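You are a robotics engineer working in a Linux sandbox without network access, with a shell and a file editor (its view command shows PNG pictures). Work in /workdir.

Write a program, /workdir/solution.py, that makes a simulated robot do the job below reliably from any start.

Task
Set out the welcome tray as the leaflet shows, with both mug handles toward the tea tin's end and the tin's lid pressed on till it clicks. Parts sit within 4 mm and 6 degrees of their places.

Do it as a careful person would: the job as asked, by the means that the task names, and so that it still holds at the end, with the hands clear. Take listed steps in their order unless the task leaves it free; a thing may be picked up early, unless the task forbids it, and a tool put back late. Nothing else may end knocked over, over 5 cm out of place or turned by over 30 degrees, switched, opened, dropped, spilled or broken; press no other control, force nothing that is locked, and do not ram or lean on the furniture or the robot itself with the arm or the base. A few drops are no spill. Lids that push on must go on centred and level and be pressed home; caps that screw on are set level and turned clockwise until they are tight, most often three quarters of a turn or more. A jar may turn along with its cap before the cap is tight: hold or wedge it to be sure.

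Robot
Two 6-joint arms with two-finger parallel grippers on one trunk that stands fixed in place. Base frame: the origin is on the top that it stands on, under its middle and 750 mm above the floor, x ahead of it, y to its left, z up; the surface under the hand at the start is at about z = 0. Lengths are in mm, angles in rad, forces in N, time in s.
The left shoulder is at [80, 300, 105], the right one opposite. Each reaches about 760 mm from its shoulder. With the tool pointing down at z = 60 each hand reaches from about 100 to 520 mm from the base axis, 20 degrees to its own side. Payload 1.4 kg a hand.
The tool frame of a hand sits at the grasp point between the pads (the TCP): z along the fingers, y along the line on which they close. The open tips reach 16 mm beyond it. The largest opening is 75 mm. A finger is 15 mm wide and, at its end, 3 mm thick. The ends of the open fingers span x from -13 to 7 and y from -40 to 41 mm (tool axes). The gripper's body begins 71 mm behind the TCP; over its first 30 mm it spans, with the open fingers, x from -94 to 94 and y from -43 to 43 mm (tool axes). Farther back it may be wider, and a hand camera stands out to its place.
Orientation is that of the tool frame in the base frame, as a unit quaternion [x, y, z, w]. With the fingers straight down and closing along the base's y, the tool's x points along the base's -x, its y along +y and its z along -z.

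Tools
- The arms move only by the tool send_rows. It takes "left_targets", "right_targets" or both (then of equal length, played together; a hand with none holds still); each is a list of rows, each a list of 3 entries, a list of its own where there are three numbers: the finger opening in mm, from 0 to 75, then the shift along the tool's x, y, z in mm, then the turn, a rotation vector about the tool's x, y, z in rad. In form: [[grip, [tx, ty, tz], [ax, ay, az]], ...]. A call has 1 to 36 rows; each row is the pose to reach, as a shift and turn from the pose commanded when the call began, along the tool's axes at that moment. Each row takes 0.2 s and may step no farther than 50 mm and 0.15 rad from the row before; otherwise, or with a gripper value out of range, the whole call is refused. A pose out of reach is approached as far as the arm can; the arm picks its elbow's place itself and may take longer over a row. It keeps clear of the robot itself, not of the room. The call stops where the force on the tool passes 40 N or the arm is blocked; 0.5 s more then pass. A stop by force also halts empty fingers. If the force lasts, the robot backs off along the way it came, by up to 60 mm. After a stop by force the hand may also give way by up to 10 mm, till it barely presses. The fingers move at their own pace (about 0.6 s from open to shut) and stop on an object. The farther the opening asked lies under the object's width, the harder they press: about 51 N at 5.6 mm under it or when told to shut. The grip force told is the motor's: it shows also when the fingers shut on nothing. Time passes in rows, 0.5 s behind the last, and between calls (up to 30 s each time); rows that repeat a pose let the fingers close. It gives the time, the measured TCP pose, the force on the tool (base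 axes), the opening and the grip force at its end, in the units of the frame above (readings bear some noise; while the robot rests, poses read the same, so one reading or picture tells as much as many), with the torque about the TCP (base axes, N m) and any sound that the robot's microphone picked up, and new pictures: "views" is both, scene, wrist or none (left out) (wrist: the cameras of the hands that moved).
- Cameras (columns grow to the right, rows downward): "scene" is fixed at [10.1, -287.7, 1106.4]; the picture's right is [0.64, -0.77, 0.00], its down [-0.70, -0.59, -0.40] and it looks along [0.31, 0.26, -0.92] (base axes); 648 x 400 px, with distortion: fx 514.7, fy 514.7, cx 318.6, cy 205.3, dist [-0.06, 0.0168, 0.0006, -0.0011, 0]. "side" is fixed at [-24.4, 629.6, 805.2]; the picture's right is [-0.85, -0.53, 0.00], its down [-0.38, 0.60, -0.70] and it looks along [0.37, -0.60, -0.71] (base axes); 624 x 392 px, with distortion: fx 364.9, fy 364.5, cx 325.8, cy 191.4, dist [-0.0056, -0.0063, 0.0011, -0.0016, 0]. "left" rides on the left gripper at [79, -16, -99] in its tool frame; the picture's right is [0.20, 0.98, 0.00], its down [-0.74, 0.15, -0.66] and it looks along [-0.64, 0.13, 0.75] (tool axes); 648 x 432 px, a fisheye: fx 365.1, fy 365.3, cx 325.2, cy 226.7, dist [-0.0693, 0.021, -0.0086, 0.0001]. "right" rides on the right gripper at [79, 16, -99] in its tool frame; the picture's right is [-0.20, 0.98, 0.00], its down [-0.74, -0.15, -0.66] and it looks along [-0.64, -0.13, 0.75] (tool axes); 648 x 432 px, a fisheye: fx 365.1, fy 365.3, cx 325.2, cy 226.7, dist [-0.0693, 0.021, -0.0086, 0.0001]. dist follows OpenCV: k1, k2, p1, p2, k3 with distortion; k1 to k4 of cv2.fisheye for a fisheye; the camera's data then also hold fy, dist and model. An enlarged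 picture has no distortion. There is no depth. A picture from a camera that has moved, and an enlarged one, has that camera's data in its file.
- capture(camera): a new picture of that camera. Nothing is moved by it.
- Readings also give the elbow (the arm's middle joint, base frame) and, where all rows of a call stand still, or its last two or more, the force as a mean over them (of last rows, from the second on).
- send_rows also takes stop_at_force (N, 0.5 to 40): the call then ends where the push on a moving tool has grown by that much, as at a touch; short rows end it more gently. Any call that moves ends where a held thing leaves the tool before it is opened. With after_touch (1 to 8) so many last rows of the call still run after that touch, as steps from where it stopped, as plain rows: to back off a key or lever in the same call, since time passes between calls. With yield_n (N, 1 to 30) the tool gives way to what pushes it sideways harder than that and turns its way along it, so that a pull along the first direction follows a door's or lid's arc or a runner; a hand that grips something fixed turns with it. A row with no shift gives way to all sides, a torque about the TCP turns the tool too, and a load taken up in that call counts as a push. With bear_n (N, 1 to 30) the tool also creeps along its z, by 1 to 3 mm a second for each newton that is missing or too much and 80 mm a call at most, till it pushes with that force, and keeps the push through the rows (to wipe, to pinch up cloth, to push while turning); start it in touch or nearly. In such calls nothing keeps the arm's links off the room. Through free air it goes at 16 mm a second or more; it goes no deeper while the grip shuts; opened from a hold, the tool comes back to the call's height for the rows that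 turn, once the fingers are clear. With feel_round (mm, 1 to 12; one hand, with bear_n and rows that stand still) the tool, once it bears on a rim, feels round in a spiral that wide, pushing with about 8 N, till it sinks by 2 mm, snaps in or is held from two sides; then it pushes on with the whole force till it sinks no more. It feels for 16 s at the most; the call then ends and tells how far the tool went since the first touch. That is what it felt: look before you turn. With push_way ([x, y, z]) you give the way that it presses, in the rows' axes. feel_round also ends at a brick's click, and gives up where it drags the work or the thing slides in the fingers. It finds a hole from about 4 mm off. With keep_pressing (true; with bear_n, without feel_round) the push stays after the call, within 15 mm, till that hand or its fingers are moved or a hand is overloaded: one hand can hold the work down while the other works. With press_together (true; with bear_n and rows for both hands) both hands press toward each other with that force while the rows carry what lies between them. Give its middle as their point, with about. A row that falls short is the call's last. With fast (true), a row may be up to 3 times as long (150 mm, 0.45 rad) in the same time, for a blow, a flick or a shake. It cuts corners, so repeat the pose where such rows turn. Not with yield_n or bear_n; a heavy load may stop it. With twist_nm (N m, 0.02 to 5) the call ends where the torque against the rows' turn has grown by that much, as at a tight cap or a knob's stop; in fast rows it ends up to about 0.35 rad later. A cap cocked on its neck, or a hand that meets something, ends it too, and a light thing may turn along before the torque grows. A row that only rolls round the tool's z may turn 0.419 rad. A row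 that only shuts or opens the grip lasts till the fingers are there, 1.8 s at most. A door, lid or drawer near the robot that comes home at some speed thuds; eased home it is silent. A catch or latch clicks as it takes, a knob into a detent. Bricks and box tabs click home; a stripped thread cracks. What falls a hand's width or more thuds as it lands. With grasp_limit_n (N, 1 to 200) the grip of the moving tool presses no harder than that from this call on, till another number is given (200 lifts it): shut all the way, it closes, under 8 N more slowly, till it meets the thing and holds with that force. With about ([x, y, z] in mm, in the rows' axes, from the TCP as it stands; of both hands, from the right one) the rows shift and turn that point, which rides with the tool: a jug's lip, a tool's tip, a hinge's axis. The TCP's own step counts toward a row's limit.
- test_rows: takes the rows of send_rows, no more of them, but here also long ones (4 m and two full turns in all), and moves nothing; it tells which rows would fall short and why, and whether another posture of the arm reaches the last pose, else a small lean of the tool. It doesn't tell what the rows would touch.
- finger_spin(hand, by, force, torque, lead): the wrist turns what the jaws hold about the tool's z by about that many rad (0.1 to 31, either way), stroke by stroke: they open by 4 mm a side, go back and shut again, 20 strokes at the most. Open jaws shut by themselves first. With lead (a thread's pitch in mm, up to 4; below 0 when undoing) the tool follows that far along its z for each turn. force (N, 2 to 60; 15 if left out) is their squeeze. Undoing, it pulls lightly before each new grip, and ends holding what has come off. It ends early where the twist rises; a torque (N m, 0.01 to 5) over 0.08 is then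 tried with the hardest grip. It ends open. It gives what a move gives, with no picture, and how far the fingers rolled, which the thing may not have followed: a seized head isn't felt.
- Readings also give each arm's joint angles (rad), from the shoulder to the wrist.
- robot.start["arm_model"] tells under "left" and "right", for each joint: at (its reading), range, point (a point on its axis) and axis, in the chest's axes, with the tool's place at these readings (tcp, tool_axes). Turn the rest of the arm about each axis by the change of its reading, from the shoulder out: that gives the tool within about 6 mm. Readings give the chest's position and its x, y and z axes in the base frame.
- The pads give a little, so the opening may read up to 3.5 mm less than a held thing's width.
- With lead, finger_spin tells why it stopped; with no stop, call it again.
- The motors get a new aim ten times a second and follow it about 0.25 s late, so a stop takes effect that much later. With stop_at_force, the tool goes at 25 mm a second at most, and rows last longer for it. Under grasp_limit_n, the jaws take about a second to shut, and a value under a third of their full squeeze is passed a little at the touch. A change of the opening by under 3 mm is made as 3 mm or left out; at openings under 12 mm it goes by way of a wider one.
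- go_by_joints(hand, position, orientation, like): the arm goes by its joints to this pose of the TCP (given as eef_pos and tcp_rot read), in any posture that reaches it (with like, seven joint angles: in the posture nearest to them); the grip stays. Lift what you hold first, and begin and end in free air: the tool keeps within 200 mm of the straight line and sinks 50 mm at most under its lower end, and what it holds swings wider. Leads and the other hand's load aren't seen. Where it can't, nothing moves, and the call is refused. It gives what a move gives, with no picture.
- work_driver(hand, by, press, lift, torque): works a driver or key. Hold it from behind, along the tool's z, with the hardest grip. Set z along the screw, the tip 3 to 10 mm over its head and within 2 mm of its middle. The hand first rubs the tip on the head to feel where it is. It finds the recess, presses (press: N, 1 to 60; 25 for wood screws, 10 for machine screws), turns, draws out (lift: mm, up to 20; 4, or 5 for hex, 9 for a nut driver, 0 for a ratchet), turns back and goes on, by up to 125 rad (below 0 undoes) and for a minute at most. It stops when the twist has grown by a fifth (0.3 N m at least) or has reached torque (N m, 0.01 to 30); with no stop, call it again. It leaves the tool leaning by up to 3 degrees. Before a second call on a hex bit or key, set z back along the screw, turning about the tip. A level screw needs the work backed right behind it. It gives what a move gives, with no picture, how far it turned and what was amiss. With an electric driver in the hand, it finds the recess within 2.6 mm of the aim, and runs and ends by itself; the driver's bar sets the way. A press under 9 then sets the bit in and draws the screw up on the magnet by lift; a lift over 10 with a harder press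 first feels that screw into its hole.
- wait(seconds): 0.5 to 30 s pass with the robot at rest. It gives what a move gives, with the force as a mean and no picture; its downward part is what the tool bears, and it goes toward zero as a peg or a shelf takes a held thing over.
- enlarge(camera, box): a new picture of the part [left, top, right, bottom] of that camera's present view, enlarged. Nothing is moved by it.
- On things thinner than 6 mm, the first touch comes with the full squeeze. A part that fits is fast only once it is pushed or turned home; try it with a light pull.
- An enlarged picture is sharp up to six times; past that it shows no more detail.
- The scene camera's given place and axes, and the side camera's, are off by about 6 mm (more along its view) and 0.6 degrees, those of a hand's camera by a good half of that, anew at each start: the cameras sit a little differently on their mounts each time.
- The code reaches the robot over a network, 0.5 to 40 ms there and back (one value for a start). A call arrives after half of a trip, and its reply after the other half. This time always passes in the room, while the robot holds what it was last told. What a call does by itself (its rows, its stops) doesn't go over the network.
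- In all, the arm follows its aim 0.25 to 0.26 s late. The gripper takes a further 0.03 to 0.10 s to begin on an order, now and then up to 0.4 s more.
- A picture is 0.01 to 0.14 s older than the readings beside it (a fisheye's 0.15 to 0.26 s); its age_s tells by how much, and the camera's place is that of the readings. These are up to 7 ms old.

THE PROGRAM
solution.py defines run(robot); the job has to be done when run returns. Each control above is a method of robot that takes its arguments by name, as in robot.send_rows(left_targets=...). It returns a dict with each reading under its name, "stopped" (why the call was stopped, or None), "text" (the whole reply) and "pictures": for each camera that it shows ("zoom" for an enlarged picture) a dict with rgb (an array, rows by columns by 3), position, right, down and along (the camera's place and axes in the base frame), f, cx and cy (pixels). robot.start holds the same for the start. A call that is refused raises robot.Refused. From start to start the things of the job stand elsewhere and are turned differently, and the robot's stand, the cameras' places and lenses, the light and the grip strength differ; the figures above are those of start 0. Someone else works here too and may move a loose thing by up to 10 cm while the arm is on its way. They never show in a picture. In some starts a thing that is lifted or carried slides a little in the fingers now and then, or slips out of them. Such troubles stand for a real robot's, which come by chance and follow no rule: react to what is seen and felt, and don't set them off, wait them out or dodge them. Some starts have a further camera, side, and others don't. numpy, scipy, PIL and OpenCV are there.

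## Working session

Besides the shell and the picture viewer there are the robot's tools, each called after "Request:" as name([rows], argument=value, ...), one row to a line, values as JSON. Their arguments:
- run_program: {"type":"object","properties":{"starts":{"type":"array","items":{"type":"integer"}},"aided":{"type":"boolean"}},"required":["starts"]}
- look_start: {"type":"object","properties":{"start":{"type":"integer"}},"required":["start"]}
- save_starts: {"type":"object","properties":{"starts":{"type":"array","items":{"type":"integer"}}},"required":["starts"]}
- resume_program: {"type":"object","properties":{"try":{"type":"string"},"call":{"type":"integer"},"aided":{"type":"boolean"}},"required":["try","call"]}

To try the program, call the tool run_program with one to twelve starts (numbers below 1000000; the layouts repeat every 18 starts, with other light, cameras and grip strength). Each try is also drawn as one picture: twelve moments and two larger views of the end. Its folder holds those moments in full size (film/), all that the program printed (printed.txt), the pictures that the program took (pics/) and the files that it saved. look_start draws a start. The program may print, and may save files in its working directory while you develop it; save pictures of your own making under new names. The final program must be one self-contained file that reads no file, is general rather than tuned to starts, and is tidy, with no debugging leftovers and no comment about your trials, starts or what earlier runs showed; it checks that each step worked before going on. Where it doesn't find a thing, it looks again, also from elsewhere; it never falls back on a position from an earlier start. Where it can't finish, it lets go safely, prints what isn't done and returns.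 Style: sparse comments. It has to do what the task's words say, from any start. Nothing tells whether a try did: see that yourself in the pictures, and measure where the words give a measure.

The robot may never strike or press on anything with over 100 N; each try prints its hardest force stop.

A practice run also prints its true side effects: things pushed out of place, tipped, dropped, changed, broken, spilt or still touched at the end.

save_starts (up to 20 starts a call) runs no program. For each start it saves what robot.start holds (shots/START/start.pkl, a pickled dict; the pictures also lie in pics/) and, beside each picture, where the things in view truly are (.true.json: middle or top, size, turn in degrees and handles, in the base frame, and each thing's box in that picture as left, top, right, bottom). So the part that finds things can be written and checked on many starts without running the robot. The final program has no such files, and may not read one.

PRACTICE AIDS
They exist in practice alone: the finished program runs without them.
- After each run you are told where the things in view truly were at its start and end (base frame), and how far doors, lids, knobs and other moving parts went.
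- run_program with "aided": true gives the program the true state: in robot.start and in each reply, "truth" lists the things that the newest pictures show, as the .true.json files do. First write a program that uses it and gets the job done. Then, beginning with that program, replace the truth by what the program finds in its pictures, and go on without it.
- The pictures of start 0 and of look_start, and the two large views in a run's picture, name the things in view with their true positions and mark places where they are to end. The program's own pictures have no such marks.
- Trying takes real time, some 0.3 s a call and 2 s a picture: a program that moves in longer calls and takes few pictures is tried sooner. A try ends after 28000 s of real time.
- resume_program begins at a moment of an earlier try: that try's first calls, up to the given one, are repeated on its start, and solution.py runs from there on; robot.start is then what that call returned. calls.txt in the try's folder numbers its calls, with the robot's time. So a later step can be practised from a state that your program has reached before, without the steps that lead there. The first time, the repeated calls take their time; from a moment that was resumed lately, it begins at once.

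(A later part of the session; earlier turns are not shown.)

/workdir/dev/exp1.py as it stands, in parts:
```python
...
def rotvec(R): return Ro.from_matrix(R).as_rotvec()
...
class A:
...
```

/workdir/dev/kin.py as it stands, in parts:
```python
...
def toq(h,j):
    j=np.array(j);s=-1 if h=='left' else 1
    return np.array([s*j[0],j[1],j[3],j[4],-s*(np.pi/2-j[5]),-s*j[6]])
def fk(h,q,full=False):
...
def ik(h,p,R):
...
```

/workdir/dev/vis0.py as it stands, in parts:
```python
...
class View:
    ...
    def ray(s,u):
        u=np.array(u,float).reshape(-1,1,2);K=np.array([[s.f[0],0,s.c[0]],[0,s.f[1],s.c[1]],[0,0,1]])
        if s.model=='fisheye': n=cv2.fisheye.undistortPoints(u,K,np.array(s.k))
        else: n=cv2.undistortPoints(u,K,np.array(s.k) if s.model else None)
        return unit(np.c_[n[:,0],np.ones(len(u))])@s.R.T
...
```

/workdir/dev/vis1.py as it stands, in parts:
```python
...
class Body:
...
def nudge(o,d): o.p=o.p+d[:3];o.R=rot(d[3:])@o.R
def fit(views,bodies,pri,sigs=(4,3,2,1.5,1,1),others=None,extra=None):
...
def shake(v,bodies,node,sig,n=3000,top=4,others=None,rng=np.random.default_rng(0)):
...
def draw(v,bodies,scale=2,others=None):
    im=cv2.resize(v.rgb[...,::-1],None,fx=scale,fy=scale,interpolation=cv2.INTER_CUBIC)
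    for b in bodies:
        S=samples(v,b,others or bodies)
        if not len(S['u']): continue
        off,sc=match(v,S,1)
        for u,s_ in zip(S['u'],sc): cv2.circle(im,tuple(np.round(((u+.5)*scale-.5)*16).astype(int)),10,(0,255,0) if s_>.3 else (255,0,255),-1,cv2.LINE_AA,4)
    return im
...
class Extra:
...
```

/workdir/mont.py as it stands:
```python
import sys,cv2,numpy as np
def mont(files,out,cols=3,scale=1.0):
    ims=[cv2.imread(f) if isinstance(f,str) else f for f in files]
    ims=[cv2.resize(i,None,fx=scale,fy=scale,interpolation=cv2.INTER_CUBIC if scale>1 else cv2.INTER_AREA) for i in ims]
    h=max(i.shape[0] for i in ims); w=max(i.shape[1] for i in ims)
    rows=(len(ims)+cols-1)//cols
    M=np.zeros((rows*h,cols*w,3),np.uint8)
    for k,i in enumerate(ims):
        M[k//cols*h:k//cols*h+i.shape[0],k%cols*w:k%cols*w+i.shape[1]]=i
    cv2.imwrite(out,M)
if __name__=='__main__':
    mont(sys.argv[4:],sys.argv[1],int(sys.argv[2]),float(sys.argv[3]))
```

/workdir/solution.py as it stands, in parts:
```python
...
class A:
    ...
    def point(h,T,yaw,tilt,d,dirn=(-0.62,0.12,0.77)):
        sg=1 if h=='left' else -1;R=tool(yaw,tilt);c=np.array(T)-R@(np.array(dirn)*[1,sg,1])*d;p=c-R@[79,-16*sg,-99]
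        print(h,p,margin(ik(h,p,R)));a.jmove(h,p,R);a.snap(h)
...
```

View /workdir/v/a.png

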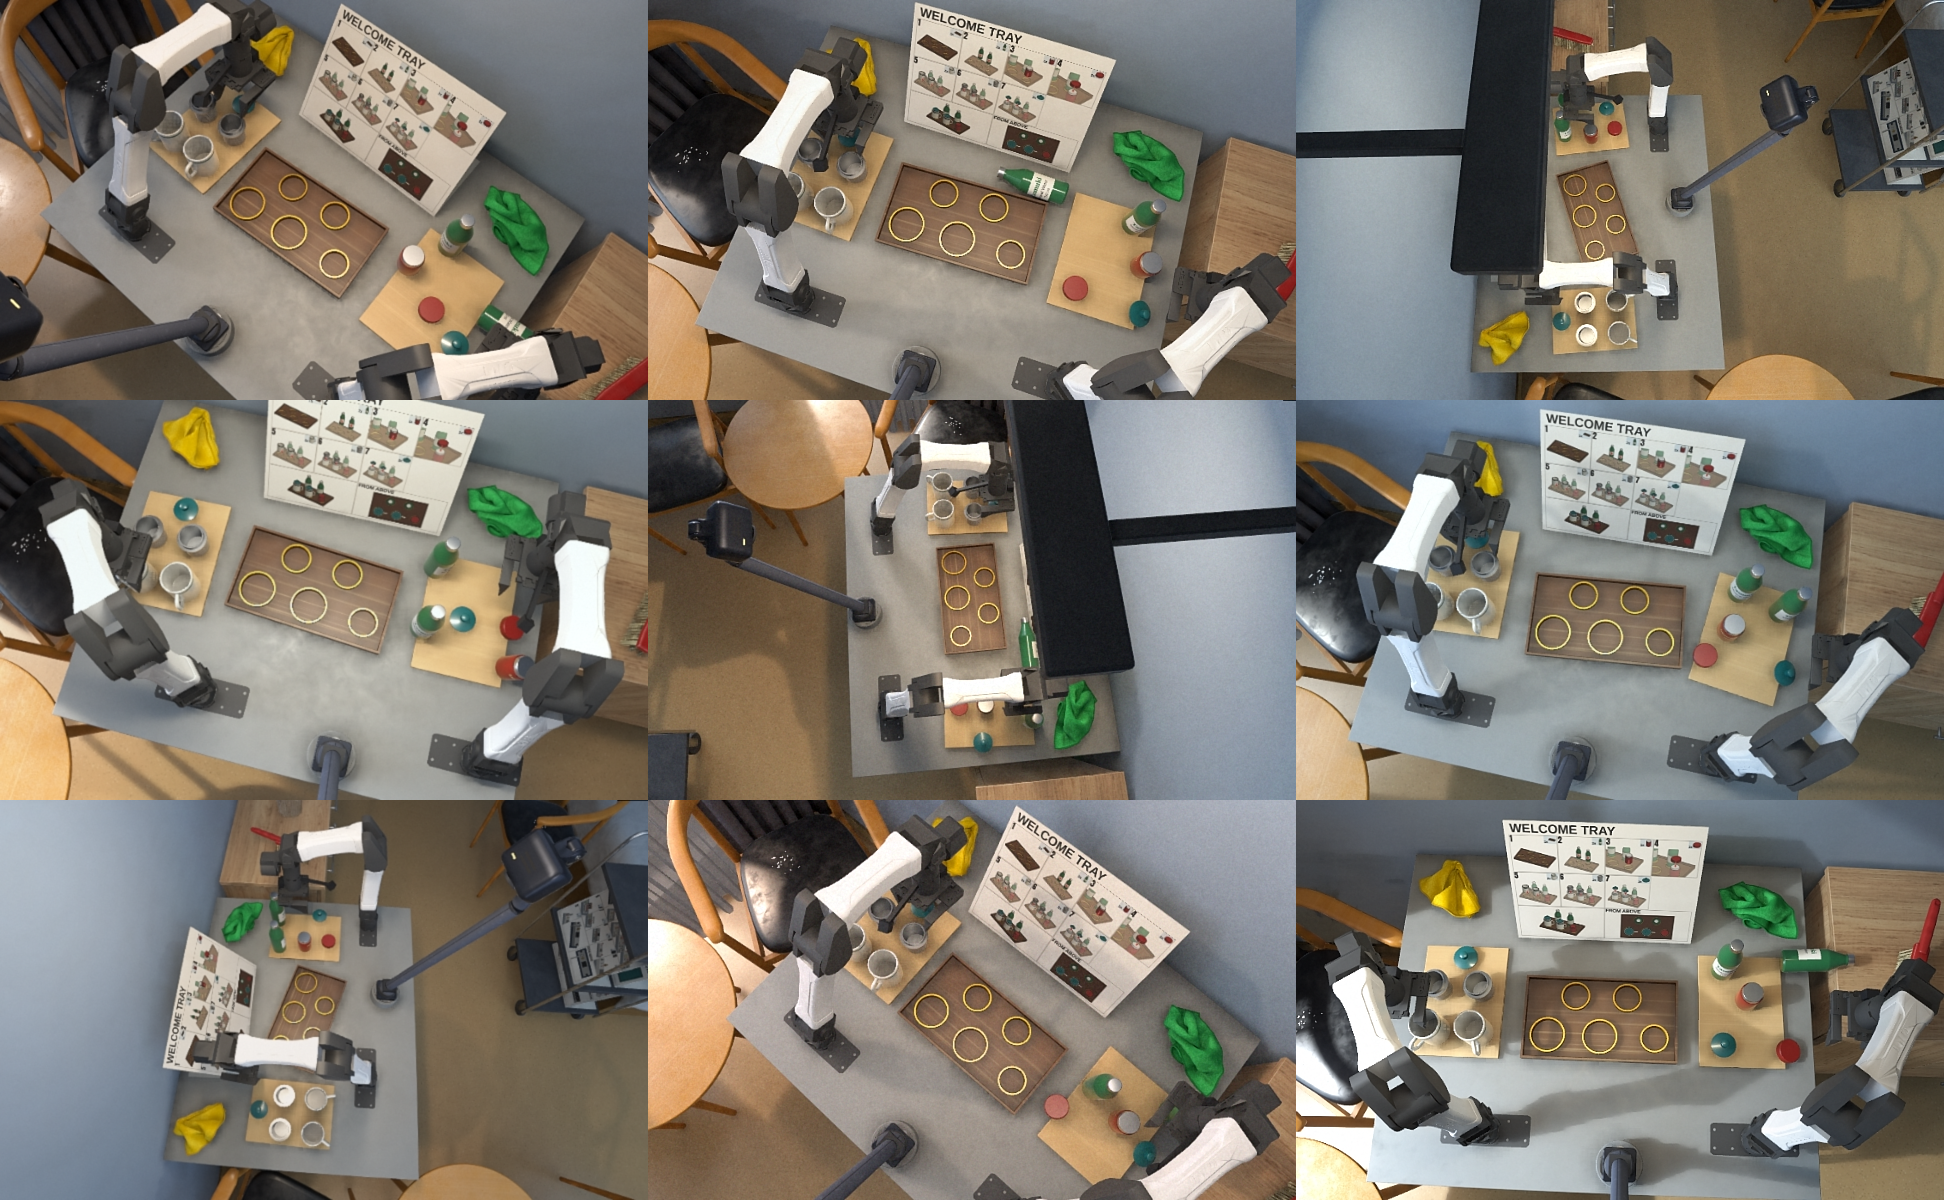

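```bash
cd /workdir && python3 - <<'E'
import json,glob
for s in range(18):
    T={}
    for f in glob.glob(f'shots/{s}/pics/*.true.json')+glob.glob(f'shots/{s+18}/pics/*.true.json'):
        for t in json.load(open(f))['things']:
            if 'centre' in t: T[t['name'],tuple(t['centre'])]=t
    o=[]
    for nm,ab in (('welcome tray','T'),('leaflet','L'),('mug board','MB'),('bottle board','BB'),('mineral','b'),('tea tin','t'),('tin lid','c'),('infuser lid','l')):
        for (n,c),t in T.items():
            if nm in n: o.append(f"{ab}({c[0]:.0f},{c[1]:.0f}"+(f",{t['yaw']:.0f}" if ab[0].isupper() else '')+(f",t{t['tilt']:.0f}" if t['tilt'] else '')+')')
    print(s,' '.join(o))
print([t for (n,c),t in T.items() if 'leaflet' in n])
E
```

```text
0 T(314,18,-87) L(619,-6,-92) MB(356,332,-92) BB(355,-324,-90) b(478,-281) b(392,-502,t80) t(385,-235) c(333,-332) l(304,-412) l(459,329)
1 T(337,8,-89) L(631,11,-91) MB(355,335,-92) BB(355,-325,-90) b(472,-119,t90) b(453,-370) t(361,-410) c(269,-277) l(258,-431,t22) l(458,331)
2 T(294,36,107) L(567,53,-86) MB(302,393,-87) BB(317,-302,-84) b(410,-266) b(400,-364) t(312,-258) c(225,-292) l(255,-377) l(405,399)
3 T(291,-53,-89) L(565,-61,-87) MB(305,285,-90) BB(274,-378,-98) b(456,-202,t90) b(373,-480) t(257,-301) c(352,-381) l(228,-419) l(408,285)
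4 T(340,119,-94) MB(350,452,-88) BB(355,-225,-90) b(453,-135) b(310,-131) t(265,-338,t17) c(356,-327,t17) l(349,-216) l(453,455)
5 T(320,5,-90) L(615,5,-90) MB(355,335,-90) BB(355,-324,-90) b(406,-259) b(463,-501,t80) t(307,-237) c(275,-333) l(281,-411) l(458,335)
6 T(324,11,-97) L(625,-31,-92) MB(355,335,-90) BB(355,-325,-90) b(449,-234) b(418,-395) t(365,-258) c(275,-227) l(314,-410) l(458,335)
7 T(284,-17,-96) L(527,-9,-93) MB(304,337,-87) BB(303,-354,-84) b(396,-296) b(415,-419) t(268,-261) c(277,-339) l(310,-423) l(407,342)
8 T(335,24,-90) L(613,-19,-90) MB(354,349,-93) BB(357,-342,-94) b(499,-147,t90) b(477,-374) t(347,-320) c(268,-317) l(331,-428) l(457,343)
9 T(337,63,-86) MB(357,379,-90) BB(355,-275,-90) b(465,-195) b(473,-312) b(473,-311) t(327,-179) c(265,-255) l(355,-325) l(460,379)
10 T(322,45,-94) L(561,42,-88) MB(303,412,-89) BB(305,-275,-90) b(386,-199) b(420,-313) t(313,-188) c(220,-215) l(335,-367) l(406,414)
11 T(270,-95,-90) L(554,-147,-90) MB(303,235,-93) BB(305,-425,-90) b(416,-476) b(316,-482) t(323,-359) c(218,-487) l(224,-328) l(406,229)
12 T(318,-8,-84) L(617,-12,-88) MB(353,338,-86) BB(344,-333,-97) b(447,-300) b(418,-402) t(350,-288) c(281,-244) l(277,-433,t20) l(456,344)
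13 T(281,104,74) L(572,127,-88) MB(301,430,-92) BB(305,-225,-90) b(402,-168) b(416,-285) t(305,-180) c(215,-205) l(257,-319) l(404,427)
14 T(342,-59,-84) L(631,-31,-90) MB(353,290,-93) BB(363,-396,-94) b(450,-326) b(483,-464) t(370,-283,t18) c(276,-395) l(382,-445) l(456,285)
15 T(320,5,-90) L(615,5,-90) MB(355,335,-90) BB(355,-324,-90) b(453,-279) b(461,-501,t80) t(317,-234) c(378,-414) l(350,-314) l(458,335)
16 T(316,22,-90) MB(350,333,-88) BB(355,-325,-90) b(385,-255) b(459,-419) b(459,-420) t(366,-346) c(297,-217,t14) l(347,-434,t19) l(453,336)
17 T(320,55,-90) MB(355,385,-90) BB(355,-274,-90) b(453,-229) b(476,-451,t80) t(380,-285) c(261,-380,t15) l(270,-230) l(458,385)
[]
```

```bash
cd /workdir && cat > dev/t7.py <<'E'
import pickle,numpy as np,json,glob
from kin import *
np.set_printoptions(precision=2,suppress=True,linewidth=200)
for f in ('runs/005_start6/log.pkl','runs/005_start24/log.pkl'):
  L=pickle.load(open(f,'rb'))
  for h in ('left','right'):
    l=[x for x in L if x[0]==h][:22];E=[];T=[]
    for _,rd,_,cmd in l:
        q=toq(h,rd[h+'_joint angles']);p,R,P,A=fk(h,q,True);A[5]*=-1
        T.append(np.cross(A,(p-P)/1000)@rd[h+'_contact_force']+A@rd[h+'_wrist_torque']);E.append(q-ik(h,*cmd))
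    E=np.array(E);T=np.array(T)
    print(h,(E*T).sum(0)/(E*E).sum(0),(T*T).sum(0)/(E*T).sum(0),[round(np.corrcoef(E[:,j],T[:,j])[0,1],2) for j in range(6)],T.std(0))
for s in (0,8,3):
  for t in json.load(open(f'shots/{s}/pics/000_scene.true.json'))['things']:
    if 'leaf' in t['name']: print(t)
print([t['name'] for t in json.load(open(f'shots/0/pics/000_scene.true.json'))['things']])
E
python3 dev/t7.py; python3 - <<'E'
from mont import mont
import os
mont([f for f in [f'shots/{s}/pics/000_side.png' for s in (8,26,3,21,1,19,5,15,17,0)] if os.path.exists(f)][:6],'v/a.png',3,1)
E
```

```text
left [ 29.36  -4.67  22.48 -17.33 -10.9    3.19] [  91.55 -127.68   84.71  -98.22  -28.9    11.58] [np.float64(0.58), np.float64(-0.19), np.float64(0.51), np.float64(-0.42), np.float64(-0.61), np.float64(0.57)] [0.18 0.17 0.35 0.22 0.08 0.04]
right [  6.42 -24.31  49.64 -20.56   5.95   4.82] [ 426.96  -94.32  134.98 -362.11   81.58   37.61] [np.float64(0.15), np.float64(-0.49), np.float64(0.61), np.float64(-0.22), np.float64(0.28), np.float64(0.35)] [0.2  0.35 0.73 0.52 0.11 0.08]
left [ 20.91 -19.37  62.44 -43.18  -3.61  -1.1 ] [ 156.33 -128.79  150.4  -173.15 -137.15 -180.98] [np.float64(0.34), np.float64(-0.41), np.float64(0.77), np.float64(-0.56), np.float64(-0.17), np.float64(-0.1)] [0.2  0.32 0.71 0.44 0.11 0.07]
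right [ 28.3   -5.84  31.11 -14.7   -0.22   5.8 ] [  139.04  -341.74   265.6   -638.58 -1627.15    29.42] [np.float64(0.48), np.float64(-0.11), np.float64(0.33), np.float64(-0.12), np.float64(-0.03), np.float64(0.43)] [0.24 0.3  0.64 0.44 0.11 0.08]
{'name': 'tray leaflet', 'centre': [619.0, -6.0, 133.0], 'size': [420.0, 193.0, 265.0], 'yaw': -92.0, 'tilt': 0, 'foot_top_z': [0.0, 265.0], 'box': [299, 4, 507, 216]}
{'name': 'tray leaflet', 'centre': [613.0, -19.0, 133.0], 'size': [420.0, 193.0, 265.0], 'yaw': -90.0, 'tilt': 0, 'foot_top_z': [0.0, 265.0], 'box': [371, 143, 392, 271]}
{'name': 'tray leaflet', 'centre': [565.0, -61.0, 133.0], 'size': [420.0, 193.0, 265.0], 'yaw': -87.0, 'tilt': 0, 'foot_top_z': [0.0, 265.0], 'box': [260, -7, 469, 146]}
['welcome tray', 'infuser mug', 'tea infuser', 'infuser lid', 'mineral water bottle', 'infuser mug', 'tea infuser', 'infuser lid', 'mineral water bottle', 'tea tin', 'tin lid', 'mug board', 'bottle board', 'duster', 'hand brush', 'tray leaflet']
```

View /workdir/v/a.png

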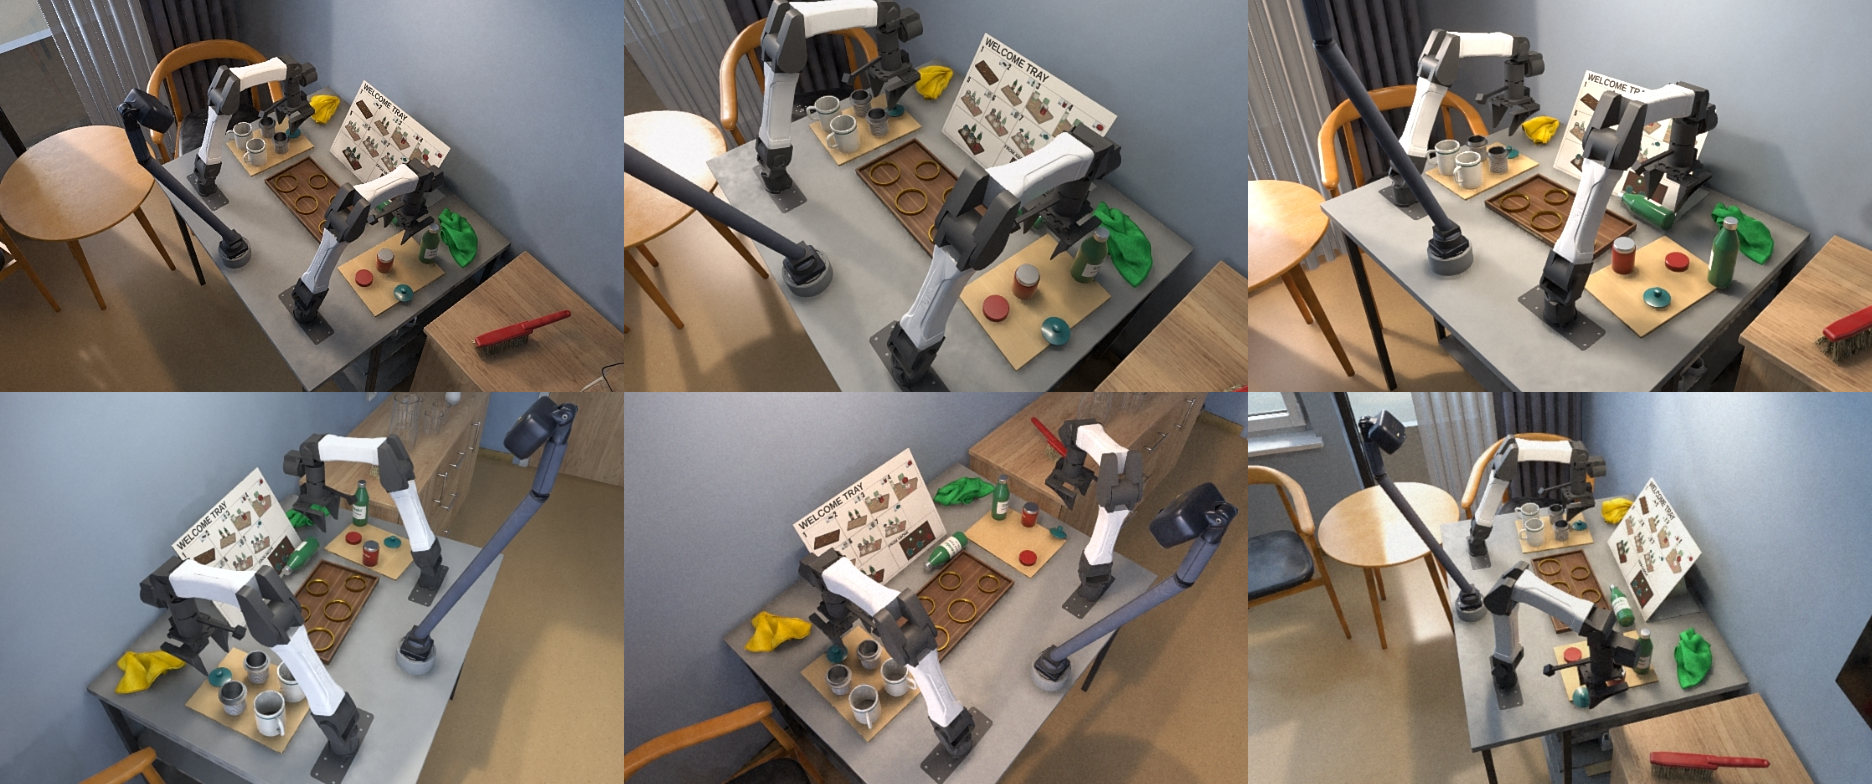

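```bash
mkdir -p /workdir/src && cd /workdir && cat > src/a_geometry.py <<'E'
"""Sets out the welcome tray: bottles, tea tin and its lid, mugs, infusers and their lids.

Known shapes are fitted to the edges in the pictures. One Kalman filter holds the places of the
things together with the errors of arms and cameras. Lengths are in mm, poses are 4 x 4 matrices.
"""
import itertools

import cv2
import numpy as np
from scipy.spatial import ConvexHull
from scipy.spatial.transform import Rotation

DEG = np.pi / 180
X, Y, Z = 0, 1, 2
DOWN = np.diag([-1.0, 1.0, -1.0, 1.0])
norm = np.linalg.norm
rng = np.random.default_rng(0)


class Trouble(Exception):
    """A step did not work out; it may be tried again."""


# ---------------------------------------------------------------- poses

def unit(v):
    return v / (norm(v, axis=-1, keepdims=True) + 1e-9)


def shift(x=0.0, y=0.0, z=0.0):
    T = np.zeros(np.broadcast(x, y, z).shape + (4, 4)) + np.eye(4)
    T[..., 0, 3], T[..., 1, 3], T[..., 2, 3] = x, y, z
    return T


def turn(axis, angle):
    T = np.zeros(np.shape(angle) + (4, 4)) + np.eye(4)
    i, j = (axis + 1) % 3, (axis + 2) % 3
    T[..., i, i] = T[..., j, j] = np.cos(angle)
    T[..., j, i], T[..., i, j] = np.sin(angle), -np.sin(angle)
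    return T


def frame(rotation, position):
    T = shift(*np.moveaxis(np.asarray(position, float), -1, 0))
    T[..., :3, :3] = rotation
    return T


def screw(d):
    """The pose of a shift d[:3] and a rotation vector d[3:]."""
    return frame(Rotation.from_rotvec(d[..., 3:]).as_matrix(), d[..., :3])


def unscrew(T):
    return np.concatenate([T[..., :3, 3], Rotation.from_matrix(T[..., :3, :3]).as_rotvec()], -1)


def inverse(T):
    R = np.swapaxes(T[..., :3, :3], -1, -2)
    return frame(R, -(R @ T[..., :3, 3:])[..., 0])


def apply(T, points):
    if np.ndim(points) == 1:
        return T[..., :3, :3] @ points + T[..., :3, 3]
    return points @ np.swapaxes(T[..., :3, :3], -1, -2) + T[..., None, :3, 3]


def lean(T):
    return np.arccos(np.clip(T[..., 2, 2], -1, 1))


def heading(T):
    return np.arctan2(T[..., 1, 0], T[..., 0, 0])


def grid(*axes):
    return np.stack(np.meshgrid(*axes, indexing='ij'), -1).reshape(-1, len(axes)).astype(float)


# ---------------------------------------------------------------- kinematics

CHAIN = [((0, 0, 0), Z), ((20, 0, 0), Y), ((0, 0, 264), Y), ((-60, 0, 245), Y), ((0, 0, 74), X), ((0, 0, 0), Z)]
FLANGE = shift(44, 0, 166.26)
FOREARM, CRANK = np.hypot(245, 60), np.arctan2(60, 245)
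LOW = np.array([-2.58, -1.535, CRANK + 0.25, -1.535, -1.535, -2.059])
HIGH = np.array([2.58, 2.059, 3.054, 1.535, 1.535, 2.059])


def links(side, q):
    """The frames of the six joints and of the tool; side is 1 for the left arm, -1 for the right."""
    T, frames = shift(60, 300 * side, 105), []
    for k, (offset, axis) in enumerate(CHAIN):
        T = T @ shift(*offset) @ turn(axis, q[..., k])
        frames.append(T)
    return frames + [T @ FLANGE]


def joints(side, T):
    """Inverse kinematics; an unreachable pose gives a stretched elbow, which is beyond the limits."""
    W = shift(-60, -300 * side, -105) @ T @ inverse(FLANGE)
    base = np.arctan2(W[..., 1, 3], W[..., 0, 3])
    M = turn(Z, -base) @ W
    swing = -np.arcsin(np.clip(M[..., 1, 2], -1, 1))
    pitch = np.arctan2(M[..., 0, 2], M[..., 2, 2]) % (2 * np.pi)
    roll = heading(turn(X, -swing) @ turn(Y, -pitch) @ M)
    r, z = M[..., 0, 3] - 20 - 74 * np.sin(pitch), M[..., 2, 3] - 74 * np.cos(pitch)
    bend = np.arccos(np.clip((r * r + z * z - 264 ** 2 - FOREARM ** 2) / (2 * 264 * FOREARM), -1, 1))
    shoulder = np.arctan2(r, z) - np.arctan2(FOREARM * np.sin(bend), 264 + FOREARM * np.cos(bend))
    return np.stack([base, shoulder, bend + CRANK, pitch - shoulder - bend - CRANK, swing, roll], -1)


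def leeway(q):
    return np.minimum(q - LOW, HIGH - q).min(-1)


def torques(frames, point, force):
    """The joint torques (N m) of a force (N) that acts at a point of the hand."""
    F = np.stack(frames[:6], -3)
    axes = np.stack([T[..., :3, axis] for T, (_, axis) in zip(frames, CHAIN)], -2)
    return (np.cross(point[..., None, :] - F[..., :3, 3], force) * axes).sum(-1) / 1000


E
cat > src/b_shapes.py <<'E'
# ---------------------------------------------------------------- shapes

def box(low, high):
    return grid(*zip(low, high))


def outline(a, b, z, weight=1.0):
    c = [(a, b, z), (-a, b, z), (-a, -b, z), (a, -b, z)]
    return [(c[i - 1], c[i], weight) for i in range(4)]


def hull_hides(planes, points, rays, lengths, grow=0.0):
    depth, rate = points @ planes[:, :3].T + planes[:, 3] - grow, rays @ planes[:, :3].T + 1e-12
    t = -depth / rate
    enter, leave = np.where(rate < 0, t, 0).max(1), np.where(rate > 0, t, np.inf).min(1)
    return np.maximum(enter, 0) < np.minimum(leave, lengths)


def lathe_hides(profile, points, rays, lengths):
    (x, y, z), (dx, dy, dz) = points.T[:, :, None], rays.T[:, :, None]
    (r0, z0), (r1, z1) = profile[:-1, :2].T, profile[1:, :2].T
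    flat = z0 == z1
    slope = (r1 - r0) / np.where(flat, 1, z1 - z0)
    with np.errstate(all='ignore'):
        t = (z0 - z) / dz
        r = np.hypot(x + t * dx, y + t * dy)
        hit = flat & (t > 1) & (t < lengths[:, None]) & ((r - r0) * (r - r1) < 0)
        m = r0 + slope * (z - z0)
        a, b = dx * dx + dy * dy - (slope * dz) ** 2, x * dx + y * dy - m * slope * dz
        root = np.sqrt(b * b - a * (x * x + y * y - m * m))
        for t in ((-b - root) / a, (-b + root) / a):
            hit |= ~flat & (t > 1) & (t < lengths[:, None]) & ((z + t * dz - z0) * (z + t * dz - z1) <= 0)
    return hit.any(1)


class Shape:
    """What a thing looks like and the room it takes.

    lathes: (centre, profile), the profile in rows of radius, height and weight of the edge there
    paint: (colour, points on the surface); on a round thing they face its x axis
    solids: blocks as centre, half sizes and a radius round their upright edges
    rests: the poses in which it can lie on a level top
    """

    def __init__(self, lathes=(), lines=(), hulls=(), tube=None, paint=(), solids=(), rests=(np.eye(4),)):
        self.lathes = [(np.array(c, float), np.array(p, float)) for c, p in lathes]
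        self.hulls = [np.unique(ConvexHull(h).equations.round(6), axis=0) for h in hulls]
        self.tube, self.rests, self.solids = tube, rests, np.array(solids, float).reshape(-1, 7)
        self.round = len(lathes) == 1
        self.symmetric = self.round and tube is None
        self.paint = [(colour, np.array(points, float)) for colour, points in paint]
        rows = []
        for centre, profile in self.lathes:
            for r, z, weight in profile[profile[:, 2] > 0]:
                a = np.linspace(0, 2 * np.pi, int(24 + 1.3 * r), endpoint=False)
                ring = np.c_[np.cos(a), np.sin(a), 0 * a] * r
                rows.append(np.c_[centre + ring + [0, 0, z], np.cross([0, 0, a[1]], ring), weight + 0 * a])
        self.fixed = np.vstack(rows + [self.stroke(*line) for line in lines])
        low, high = self.fixed[:, :3].min(0), self.fixed[:, :3].max(0)
        self.middle, self.size = (low + high) / 2, high - low
        self.reach = norm(self.size) / 2 + (0 if tube is None else 15)
        self.sketches = None

    @staticmethod
    def stroke(a, b, weight):
        a, step = np.array(a, float), np.subtract(b, a)
        n = int(min(norm(step) / 2.5 + 1, 45))
        return np.c_[a + np.outer(np.arange(n) + 0.5, step / n), np.tile(np.r_[step / n, weight], (n, 1))]

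    def edges(self, eye):
        """The edges seen from eye, in rows of point, tangent and weight."""
        rows = [self.fixed]
        for centre, profile in self.lathes:
            e = eye - centre
            for (r0, z0, _), (r1, z1, _) in zip(profile[:-1], profile[1:]):
                if z1 - z0 > 2.5:
                    c = (r0 + (r1 - r0) / (z1 - z0) * (e[2] - z0)) / (np.hypot(e[0], e[1]) + 1e-9)
                    for a in np.arctan2(e[1], e[0]) + np.array([-1, 1]) * np.arccos(c) if abs(c) < 0.97 else ():
                        out = np.array([np.cos(a), np.sin(a), 0])
                        rows.append(self.stroke(centre + r0 * out + [0, 0, z0], centre + r1 * out + [0, 0, z1], 1))
        if self.tube is not None:
            path, radius = self.tube
            mid, step = (path[1:] + path[:-1]) / 2, np.diff(path, axis=0)
            across = unit(np.cross(step, eye - mid)) * radius
            rows += [np.c_[mid + sign * across, step, np.ones(len(mid))] for sign in (-1, 1)]
        rows = np.vstack(rows)
        return rows[~self.hides(rows[:, :3], eye)]

    def hides(self, points, eye):
        lengths = norm(eye - points, axis=1)
        rays = (eye - points) / lengths[:, None]
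        hidden = np.zeros(len(points), bool)
        for centre, profile in self.lathes:
            top = profile[:, 1].max()
            miss = norm(np.cross(centre + [0, 0, top / 2] - points, rays), axis=1)
            near = miss < np.hypot(profile[:, 0].max(), top / 2)
            if near.any():
                hidden[near] |= lathe_hides(profile, points[near] - centre, rays[near], lengths[near])
        for planes in self.hulls:
            hidden |= hull_hides(planes, points, rays, lengths, -0.1)
        return hidden

    def sketch(self, poses, eye):
        """Poses turned to face the eye, and for each a few of the edges that show from there."""
        if self.sketches is None:
            angles = (np.arange(12) + 0.5) * np.pi / 12 if self.round else [0]
            self.sketches = []
            for a in angles:
                rows = self.edges(self.middle + 400 * np.array([np.sin(a), 0, np.cos(a)]))
                if self.round:
                    rows = rows[np.hypot(rows[:, 0], rows[:, 1]) < self.size[0] / 2 + 1]
                share = np.cumsum(rows[:, 6] * norm(rows[:, 3:6], axis=1))
                self.sketches.append(rows[np.searchsorted(share, (np.arange(80) + 0.5) / 80 * share[-1]), :6])
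            self.sketches = np.array(self.sketches)
        if not self.round:
            return poses, np.zeros(len(poses), int)
        e = unit(apply(inverse(poses), eye) - self.middle)
        return poses @ turn(Z, np.arctan2(e[:, 1], e[:, 0])), (np.arccos(e[:, 2]) * 11.999 / np.pi).astype(int)

    def distance(self, points):
        """Signed distance from points in the thing's own frame."""
        best = np.inf
        for x, y, z, a, b, h, r in self.solids:
            u, v = np.abs(points[..., 0] - x) - a, np.abs(points[..., 1] - y) - b
            side = np.hypot(np.maximum(u, 0), np.maximum(v, 0)) + np.minimum(np.maximum(u, v), 0) - r
            top = np.abs(points[..., 2] - z) - h
            outside = np.hypot(np.maximum(side, 0), np.maximum(top, 0))
            best = np.minimum(best, outside + np.minimum(np.maximum(side, top), 0))
        return best

    def skin(self):
        """Points on the outside."""
        a = np.arange(12) * np.pi / 6
        return np.array([(x + p * np.sign(c) + r * c, y + q * np.sign(s) + r * s, z + dz)
                         for x, y, z, p, q, h, r in self.solids for c, s in zip(np.cos(a), np.sin(a))
                         for dz in np.linspace(-h, h, 2 + int(h / 18))])


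def drum(radius, bottom, top, x=0, y=0):
    return x, y, (bottom + top) / 2, 0, 0, (top - bottom) / 2, radius


def face(*spots, spread=(-0.7, 0, 0.7)):
    return [(r * np.cos(a), r * np.sin(a), z) for r, z in spots for a in spread]


def turned(profile, **more):
    return Shape([((0, 0, 0), profile)], **more)


def lying(radius, tilt=90):
    return shift(z=radius) @ turn(Y, tilt * DEG)


ALL_ROUND = np.arange(6) * np.pi / 3
UPRIGHT = np.eye(4)
TRAY_FLOOR, BOARD_TOP = 10, 8
RINGS = {'bottle': [(-60, 52), (60, 52)], 'mug': [(0, -42), (-120, -42)], 'tin': [(125, -42)]}
BORES = {'bottle': 28.4, 'mug': 35.4, 'tin': 27.4}
HANDLE = np.array([(x, 0, 73) for x in (36, 40, 44)]
                  + [(48.2 + 10 * np.sin(a), 0, 63 + 10 * np.cos(a)) for a in np.linspace(0, np.pi / 2, 5)]
                  + [(58.2, 0, z) for z in np.linspace(59.8, 43.8, 6)]
                  + [(48.2 + 10 * np.cos(a), 0, 40.6 - 10 * np.sin(a)) for a in np.linspace(0, np.pi / 2, 5)]
                  + [(x, 0, 30.6) for x in (44, 40, 36)])

SHAPES = {
    'tray': Shape(
        [((x, y, 0), [(r + 4.8, 10, .5), (r + 4.8, 21.2, 1), (r + 1.3, 21.2, 1), (r, 18.1, 1), (r, 10, .5)])
         for kind, r in BORES.items() for x, y in RINGS[kind]],
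        outline(178, 98, 22) + outline(172.7, 92.7, 22) + outline(178, 98, 4) + outline(172.7, 92.7, 10, .5),
        [box((-178, -98, 0), (178, -92.7, 22)), box((-178, 92.7, 0), (178, 98, 22)),
         box((-178, -98, 0), (-172.7, 98, 22)), box((172.7, -98, 0), (178, 98, 22))],
        paint=[('wood', [(-145, 60, 10), (0, 60, 10), (145, 60, 10), (-60, -50, 10), (65, -50, 10)])],
        solids=[(0, 0, 11, 178, 98, 11, 0)]),
    'board': Shape(
        (), outline(99.4, 134.4, 8) + outline(99.4, 134.4, 1.7), [box((-99.4, -134.4, 1.7), (99.4, 134.4, 8))],
        paint=[('pine', grid((-85, 0, 85), (-120, -40, 40, 120), [8]))], solids=[(0, 0, 4, 100, 135, 4, 0)]),
    'leaflet': Shape(
        (), outline(148.5, 210, 0), paint=[('grey', grid((-135, 0, 135), (-195, -100, 0, 100, 195), [0]))],
        solids=[(0, 0, -30, 150, 210, 31, 0)], rests=[shift(z=133) @ turn(Y, -62 * DEG)]),
    'bottle': turned(
        [(0, 0, 0), (22, 0, .5), (26.6, 3.3, .5), (26.6, 104.3, 0), (11.6, 145, 0), (11.6, 150, 0), (13.5, 150, 1),
         (13.5, 164, 1), (0, 164, 0)],
        paint=[('green', face((26.6, 14), (26.6, 96), (23, 114), (17, 130)))],
        solids=[drum(27, 0, 112), drum(22, 112, 130), drum(14.5, 130, 164)],
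        rests=[UPRIGHT, lying(27), lying(27, 80)]),
    'tin': turned(
        [(0, 0, 0), (23.9, 0, .5), (25.4, 2, .5), (25.4, 60.3, 1), (23.7, 60.3, .5), (23.7, 68, .5), (22.2, 70, 1),
         (0, 70, 0)],
        paint=[('red', face((25.4, 15), (25.4, 32), (25.4, 50))), ('grey', face((12, 70)))],
        solids=[drum(26, 0, 70)], rests=[UPRIGHT, lying(26)]),
    'tin lid': turned(
        [(0, 0, 0), (27.2, 0, 1), (27.2, 13.5, 1), (26.1, 15, .5), (0, 15, 0)],
        paint=[('red', face((20, 15), (8, 15), spread=ALL_ROUND) + face((27.2, 7)))], solids=[drum(27.5, 0, 15)]),
    'mug': turned(
        [(0, 0, 0), (30.2, 0, .5), (34.1, 5.6, .5), (34.1, 74, 1), (34.1, 79, 1), (34.1, 83.5, 1), (32.6, 85, 0),
         (30.4, 84, 1), (30.4, 5, 0), (0, 5, 0)], tube=(HANDLE, 4),
        paint=[('grey', face((34, 20), (34, 45), (34, 64)) + face((15, 85), spread=ALL_ROUND))],
        solids=[drum(34, 0, 85), (46, 0, 52, 12, 0, 25, 4.5)], rests=[UPRIGHT, lying(34)]),
    'infuser': turned(
        [(0, 0, 0), (22.9, 0, .5), (26.9, 4, .5), (26.9, 55, 0), (33, 55, 1), (33, 58.1, 1), (27.1, 58.1, .5),
         (27.1, 69, 1), (24.3, 68, 1), (24.3, 3, 0), (0, 3, 0)],
        paint=[('grey', face((27, 15), (27, 40), (27, 63)) + face((12, 69), spread=ALL_ROUND))],
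        solids=[drum(27, 0, 69), drum(33, 55, 58)], rests=[UPRIGHT, lying(27, 83)]),
    'infuser lid': turned(
        [(0, 0, 0), (20.5, 0, .5), (23.8, 3.1, 0), (23.8, 6.3, 0), (28.9, 6.3, 1), (28.9, 9.2, 1), (6.8, 14.2, .5),
         (8.6, 17.7, 0), (8.6, 29.2, .5), (6.5, 31, 1), (0, 31, 0)],
        paint=[('teal', face((24, 10), (15, 12), spread=ALL_ROUND) + face((8.6, 23)))],
        solids=[drum(29, 0, 12), drum(9, 12, 31)]),
}

# One finger in the tool's axes, with y counted outward from its gripping face.
FINGER = np.array([(7, 0, 16), (-4, 0, 16), (-72, 0, -42), (-72, 0, -68), (7, 0, -68), (7, 3, 16), (-4, 3, 16),
                   (7, 24, -45), (7, 24, -68), (-72, 12, -45), (-72, 12, -68)], float)
PALM = box((-90, -48, -100), (12, 48, -68))


E
cat > dev/t8.py <<'E'
from vis1 import *
import sys
sys.path.insert(0,'.');from mont import mont
np.set_printoptions(precision=1,suppress=True,linewidth=200)
def tv(s,h):
    st=pickle.load(open(f'shots/{s}/start.pkl','rb'));v=View(st['pictures'][h]);R=Ro.from_quat(st[h+'_tcp_rot']).as_matrix()
    v.p=R.T@(v.p-st[h+'_eef_pos']);v.R=R.T@v.R;return v
V={h:[tv(s,h) for s in range(36)] for h in ('left','right')}
for h in V: print(np.mean([v.p for v in V[h]],0).round(2),np.std([v.p for v in V[h]],0),np.std([v.f[0] for v in V[h]]),np.std([v.c for v in V[h]],0))
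v=V['left'][6]
def on(px,ax,val):
    d=v.ray(np.array(px)/2.868+[40-.33,130-780/2.868-.33]);p=v.p+[-2.2,.4,.6];return p+d*((val-p[ax])/d[:,ax])[:,None]
print(on([(533,872),(435,1560),(520,868),(278,1395),(318,1320)],1,-37.5))
print(on([(512,868),(410,985),(110,1265),(80,1332)],0,7))
print(on([(1072,1015),(1020,1515),(1098,968),(1110,968),(1265,1420),(1300,1505)],1,37.5))
print(on([(1118,970),(1195,1100),(1385,1355),(1435,1495),(1447,1545)],0,7))
mont([V[h][s].rgb[100:,:,::-1] for s in (1,2,3,7) for h in V],'v/a.png',2,1)
E
python3 dev/t8.py
```

```text
[ 79.3 -16.4 -99.8] [0.6 0.6 0.3] 5.684341886080802e-14 [0. 0.]
[ 79.1  16.7 -99.3] [0.6 0.5 0.4] 5.684341886080802e-14 [0. 0.]
[[  8.2 -37.5   8.9]
 [-43.9 -37.5 -58.7]
 [ 13.5 -37.5   1.1]
 [ 22.  -37.5 -72.4]
 [ 19.2 -37.5 -64.8]]
[[  7.  -40.7  10.9]
 [  7.  -46.1 -14.8]
 [  7.  -63.1 -57.6]
 [  7.  -63.1 -64.9]]
[[ -3.6  37.5  13.9]
 [-45.5  37.5 -42.7]
 [  6.1  37.5  12.3]
 [  8.7  37.5   8.9]
 [ 11.2  37.5 -59.8]
 [ 13.1  37.5 -69.4]]
[[  7.   40.   11.4]
 [  7.   44.6 -13.2]
 [  7.   59.5 -49.6]
 [  7.   60.4 -67. ]
 [  7.   60.1 -72.8]]
```

```bash
cd /workdir && cat > dev/t9.py <<'E'
from vis1 import *
import sys
sys.path.insert(0,'.');from mont import mont
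np.set_printoptions(precision=2,suppress=True,linewidth=200)
for f in ('runs/005_start6/log.pkl','runs/005_start24/log.pkl'):
  L=pickle.load(open(f,'rb'))
  for h in ('left','right'):
    o=[]
    for _,rd,pic,_ in [x for x in L if x[0]==h]:
        v=View(pic);R=Ro.from_quat(rd[h+'_tcp_rot']).as_matrix();o.append(np.r_[R.T@(v.p-rd[h+'_eef_pos']),np.degrees(rotvec(R.T@v.R))])
    print(h,np.mean(o,0),np.std(o,0))
V=[]
for s in range(36):
  st=pickle.load(open(f'shots/{s}/start.pkl','rb'))
  for h in ('left','right'):
    v=View(st['pictures'][h]);R=Ro.from_quat(st[h+'_tcp_rot']).as_matrix()
    v.p=R.T@(v.p-st[h+'_eef_pos']);v.R=R.T@v.R;v.h=h;V.append(v)
    if s in (6,24): print(s,h,v.p,np.degrees(rotvec(v.R)))
P=[(-6,38,10),(-44,38,-40),(7,40,11),(7,44.6,-13),(7,60,-50),(7,38,8),(11,38,-55),(7,61,-66)]
d={f'{i}{a}':P[i][k] for i in range(8) for k,a in enumerate('xyz')}
def make(d):
    p=[np.array([d[f'{i}{a}'] for a in 'xyz']) for i in range(8)]
    return Shape([],[(p[a]*[1,s,1],p[b]*[1,s,1],w) for s in (-1,1) for a,b,w in ((0,1,1),(2,3,1),(3,4,1),(5,6,.5),(4,7,1))])
b=Body(make(d),[0,0,0],np.eye(3))
pri={v:(v.p.copy(),v.R,[2,2,2,.004,.004,.004]) for v in V}
for v in V: nudge(v,shake(v,[b],v,np.array([2,2,2,.003,.003,.003]),top=1)[0])
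stat=fit(V,[b],pri,(3,3,3,2,2,2,1.5,1.5,1.5,1,1,1,1,1,1,1,1,1),extra=Extra(make,d,[k for k in d if k[1]!='z' or k=='4z'],[b]))
print(np.array(list(d.values())).reshape(-1,3));print(np.mean(list(stat.values()),0),np.min(list(stat.values()),0))
for h in ('left','right'):
    D=np.array([np.r_[v.p-pri[v][0],np.degrees(rotvec(v.R@pri[v][1].T))] for v in V if v.h==h]);print(h,D.mean(0),D.std(0),D[6],D[24])
mont([draw(v,[b],1.5)[180:,60:900] for v in V[2:8]],'v/a.png',2,1)
E
python3 dev/t9.py
```

```text
left [ 79.41 -16.45 -99.92 -34.32 -28.04  74.68] [0.27 0.44 0.15 0.09 0.06 0.06]
right [ 78.71  16.85 -99.36 -29.41 -36.29  96.84] [0.36 0.34 0.18 0.08 0.08 0.06]
left [ 78.67 -15.95 -99.74 -34.43 -27.92  74.72] [0.51 0.32 0.3  0.08 0.07 0.05]
right [ 78.74  15.97 -99.36 -29.59 -36.24  96.81] [0.48 0.23 0.27 0.06 0.1  0.06]
6 left [ 80.01 -16.1  -99.89] [-34.3  -28.05  74.75]
6 right [ 79.14  17.25 -99.24] [-29.34 -36.36  96.81]
24 left [ 78.5  -15.8  -99.72] [-34.51 -27.96  74.72]
24 right [ 78.23  15.65 -99.33] [-29.54 -36.22  96.82]
[[ -6.89  36.83  10.  ]
 [-52.96  39.84 -40.  ]
 [  7.59  40.37  11.  ]
 [  7.77  44.51 -13.  ]
 [  6.88  60.85 -49.89]
 [  7.59  36.74   8.  ]
 [  7.17  40.82 -55.  ]
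 [ -4.    72.29 -66.  ]]
[  0.7    0.32 400.  ] [  0.52   0.25 400.  ]
left [-0.55  0.58  0.86 -0.16  0.04  0.05] [3.92 2.36 2.74 0.19 0.15 0.19] [-2.42  1.36  3.46  0.08 -0.09  0.08] [-2.05 -0.18  2.09  0.24  0.06  0.04]
right [ 0.55  0.33 -0.26 -0.01 -0.03 -0.06] [3.51 1.71 3.62 0.19 0.15 0.17] [ 3.19 -0.07 -3.87 -0.28 -0.02  0.3 ] [ 3.71  3.72 -3.54  0.29 -0.24 -0.32]
```

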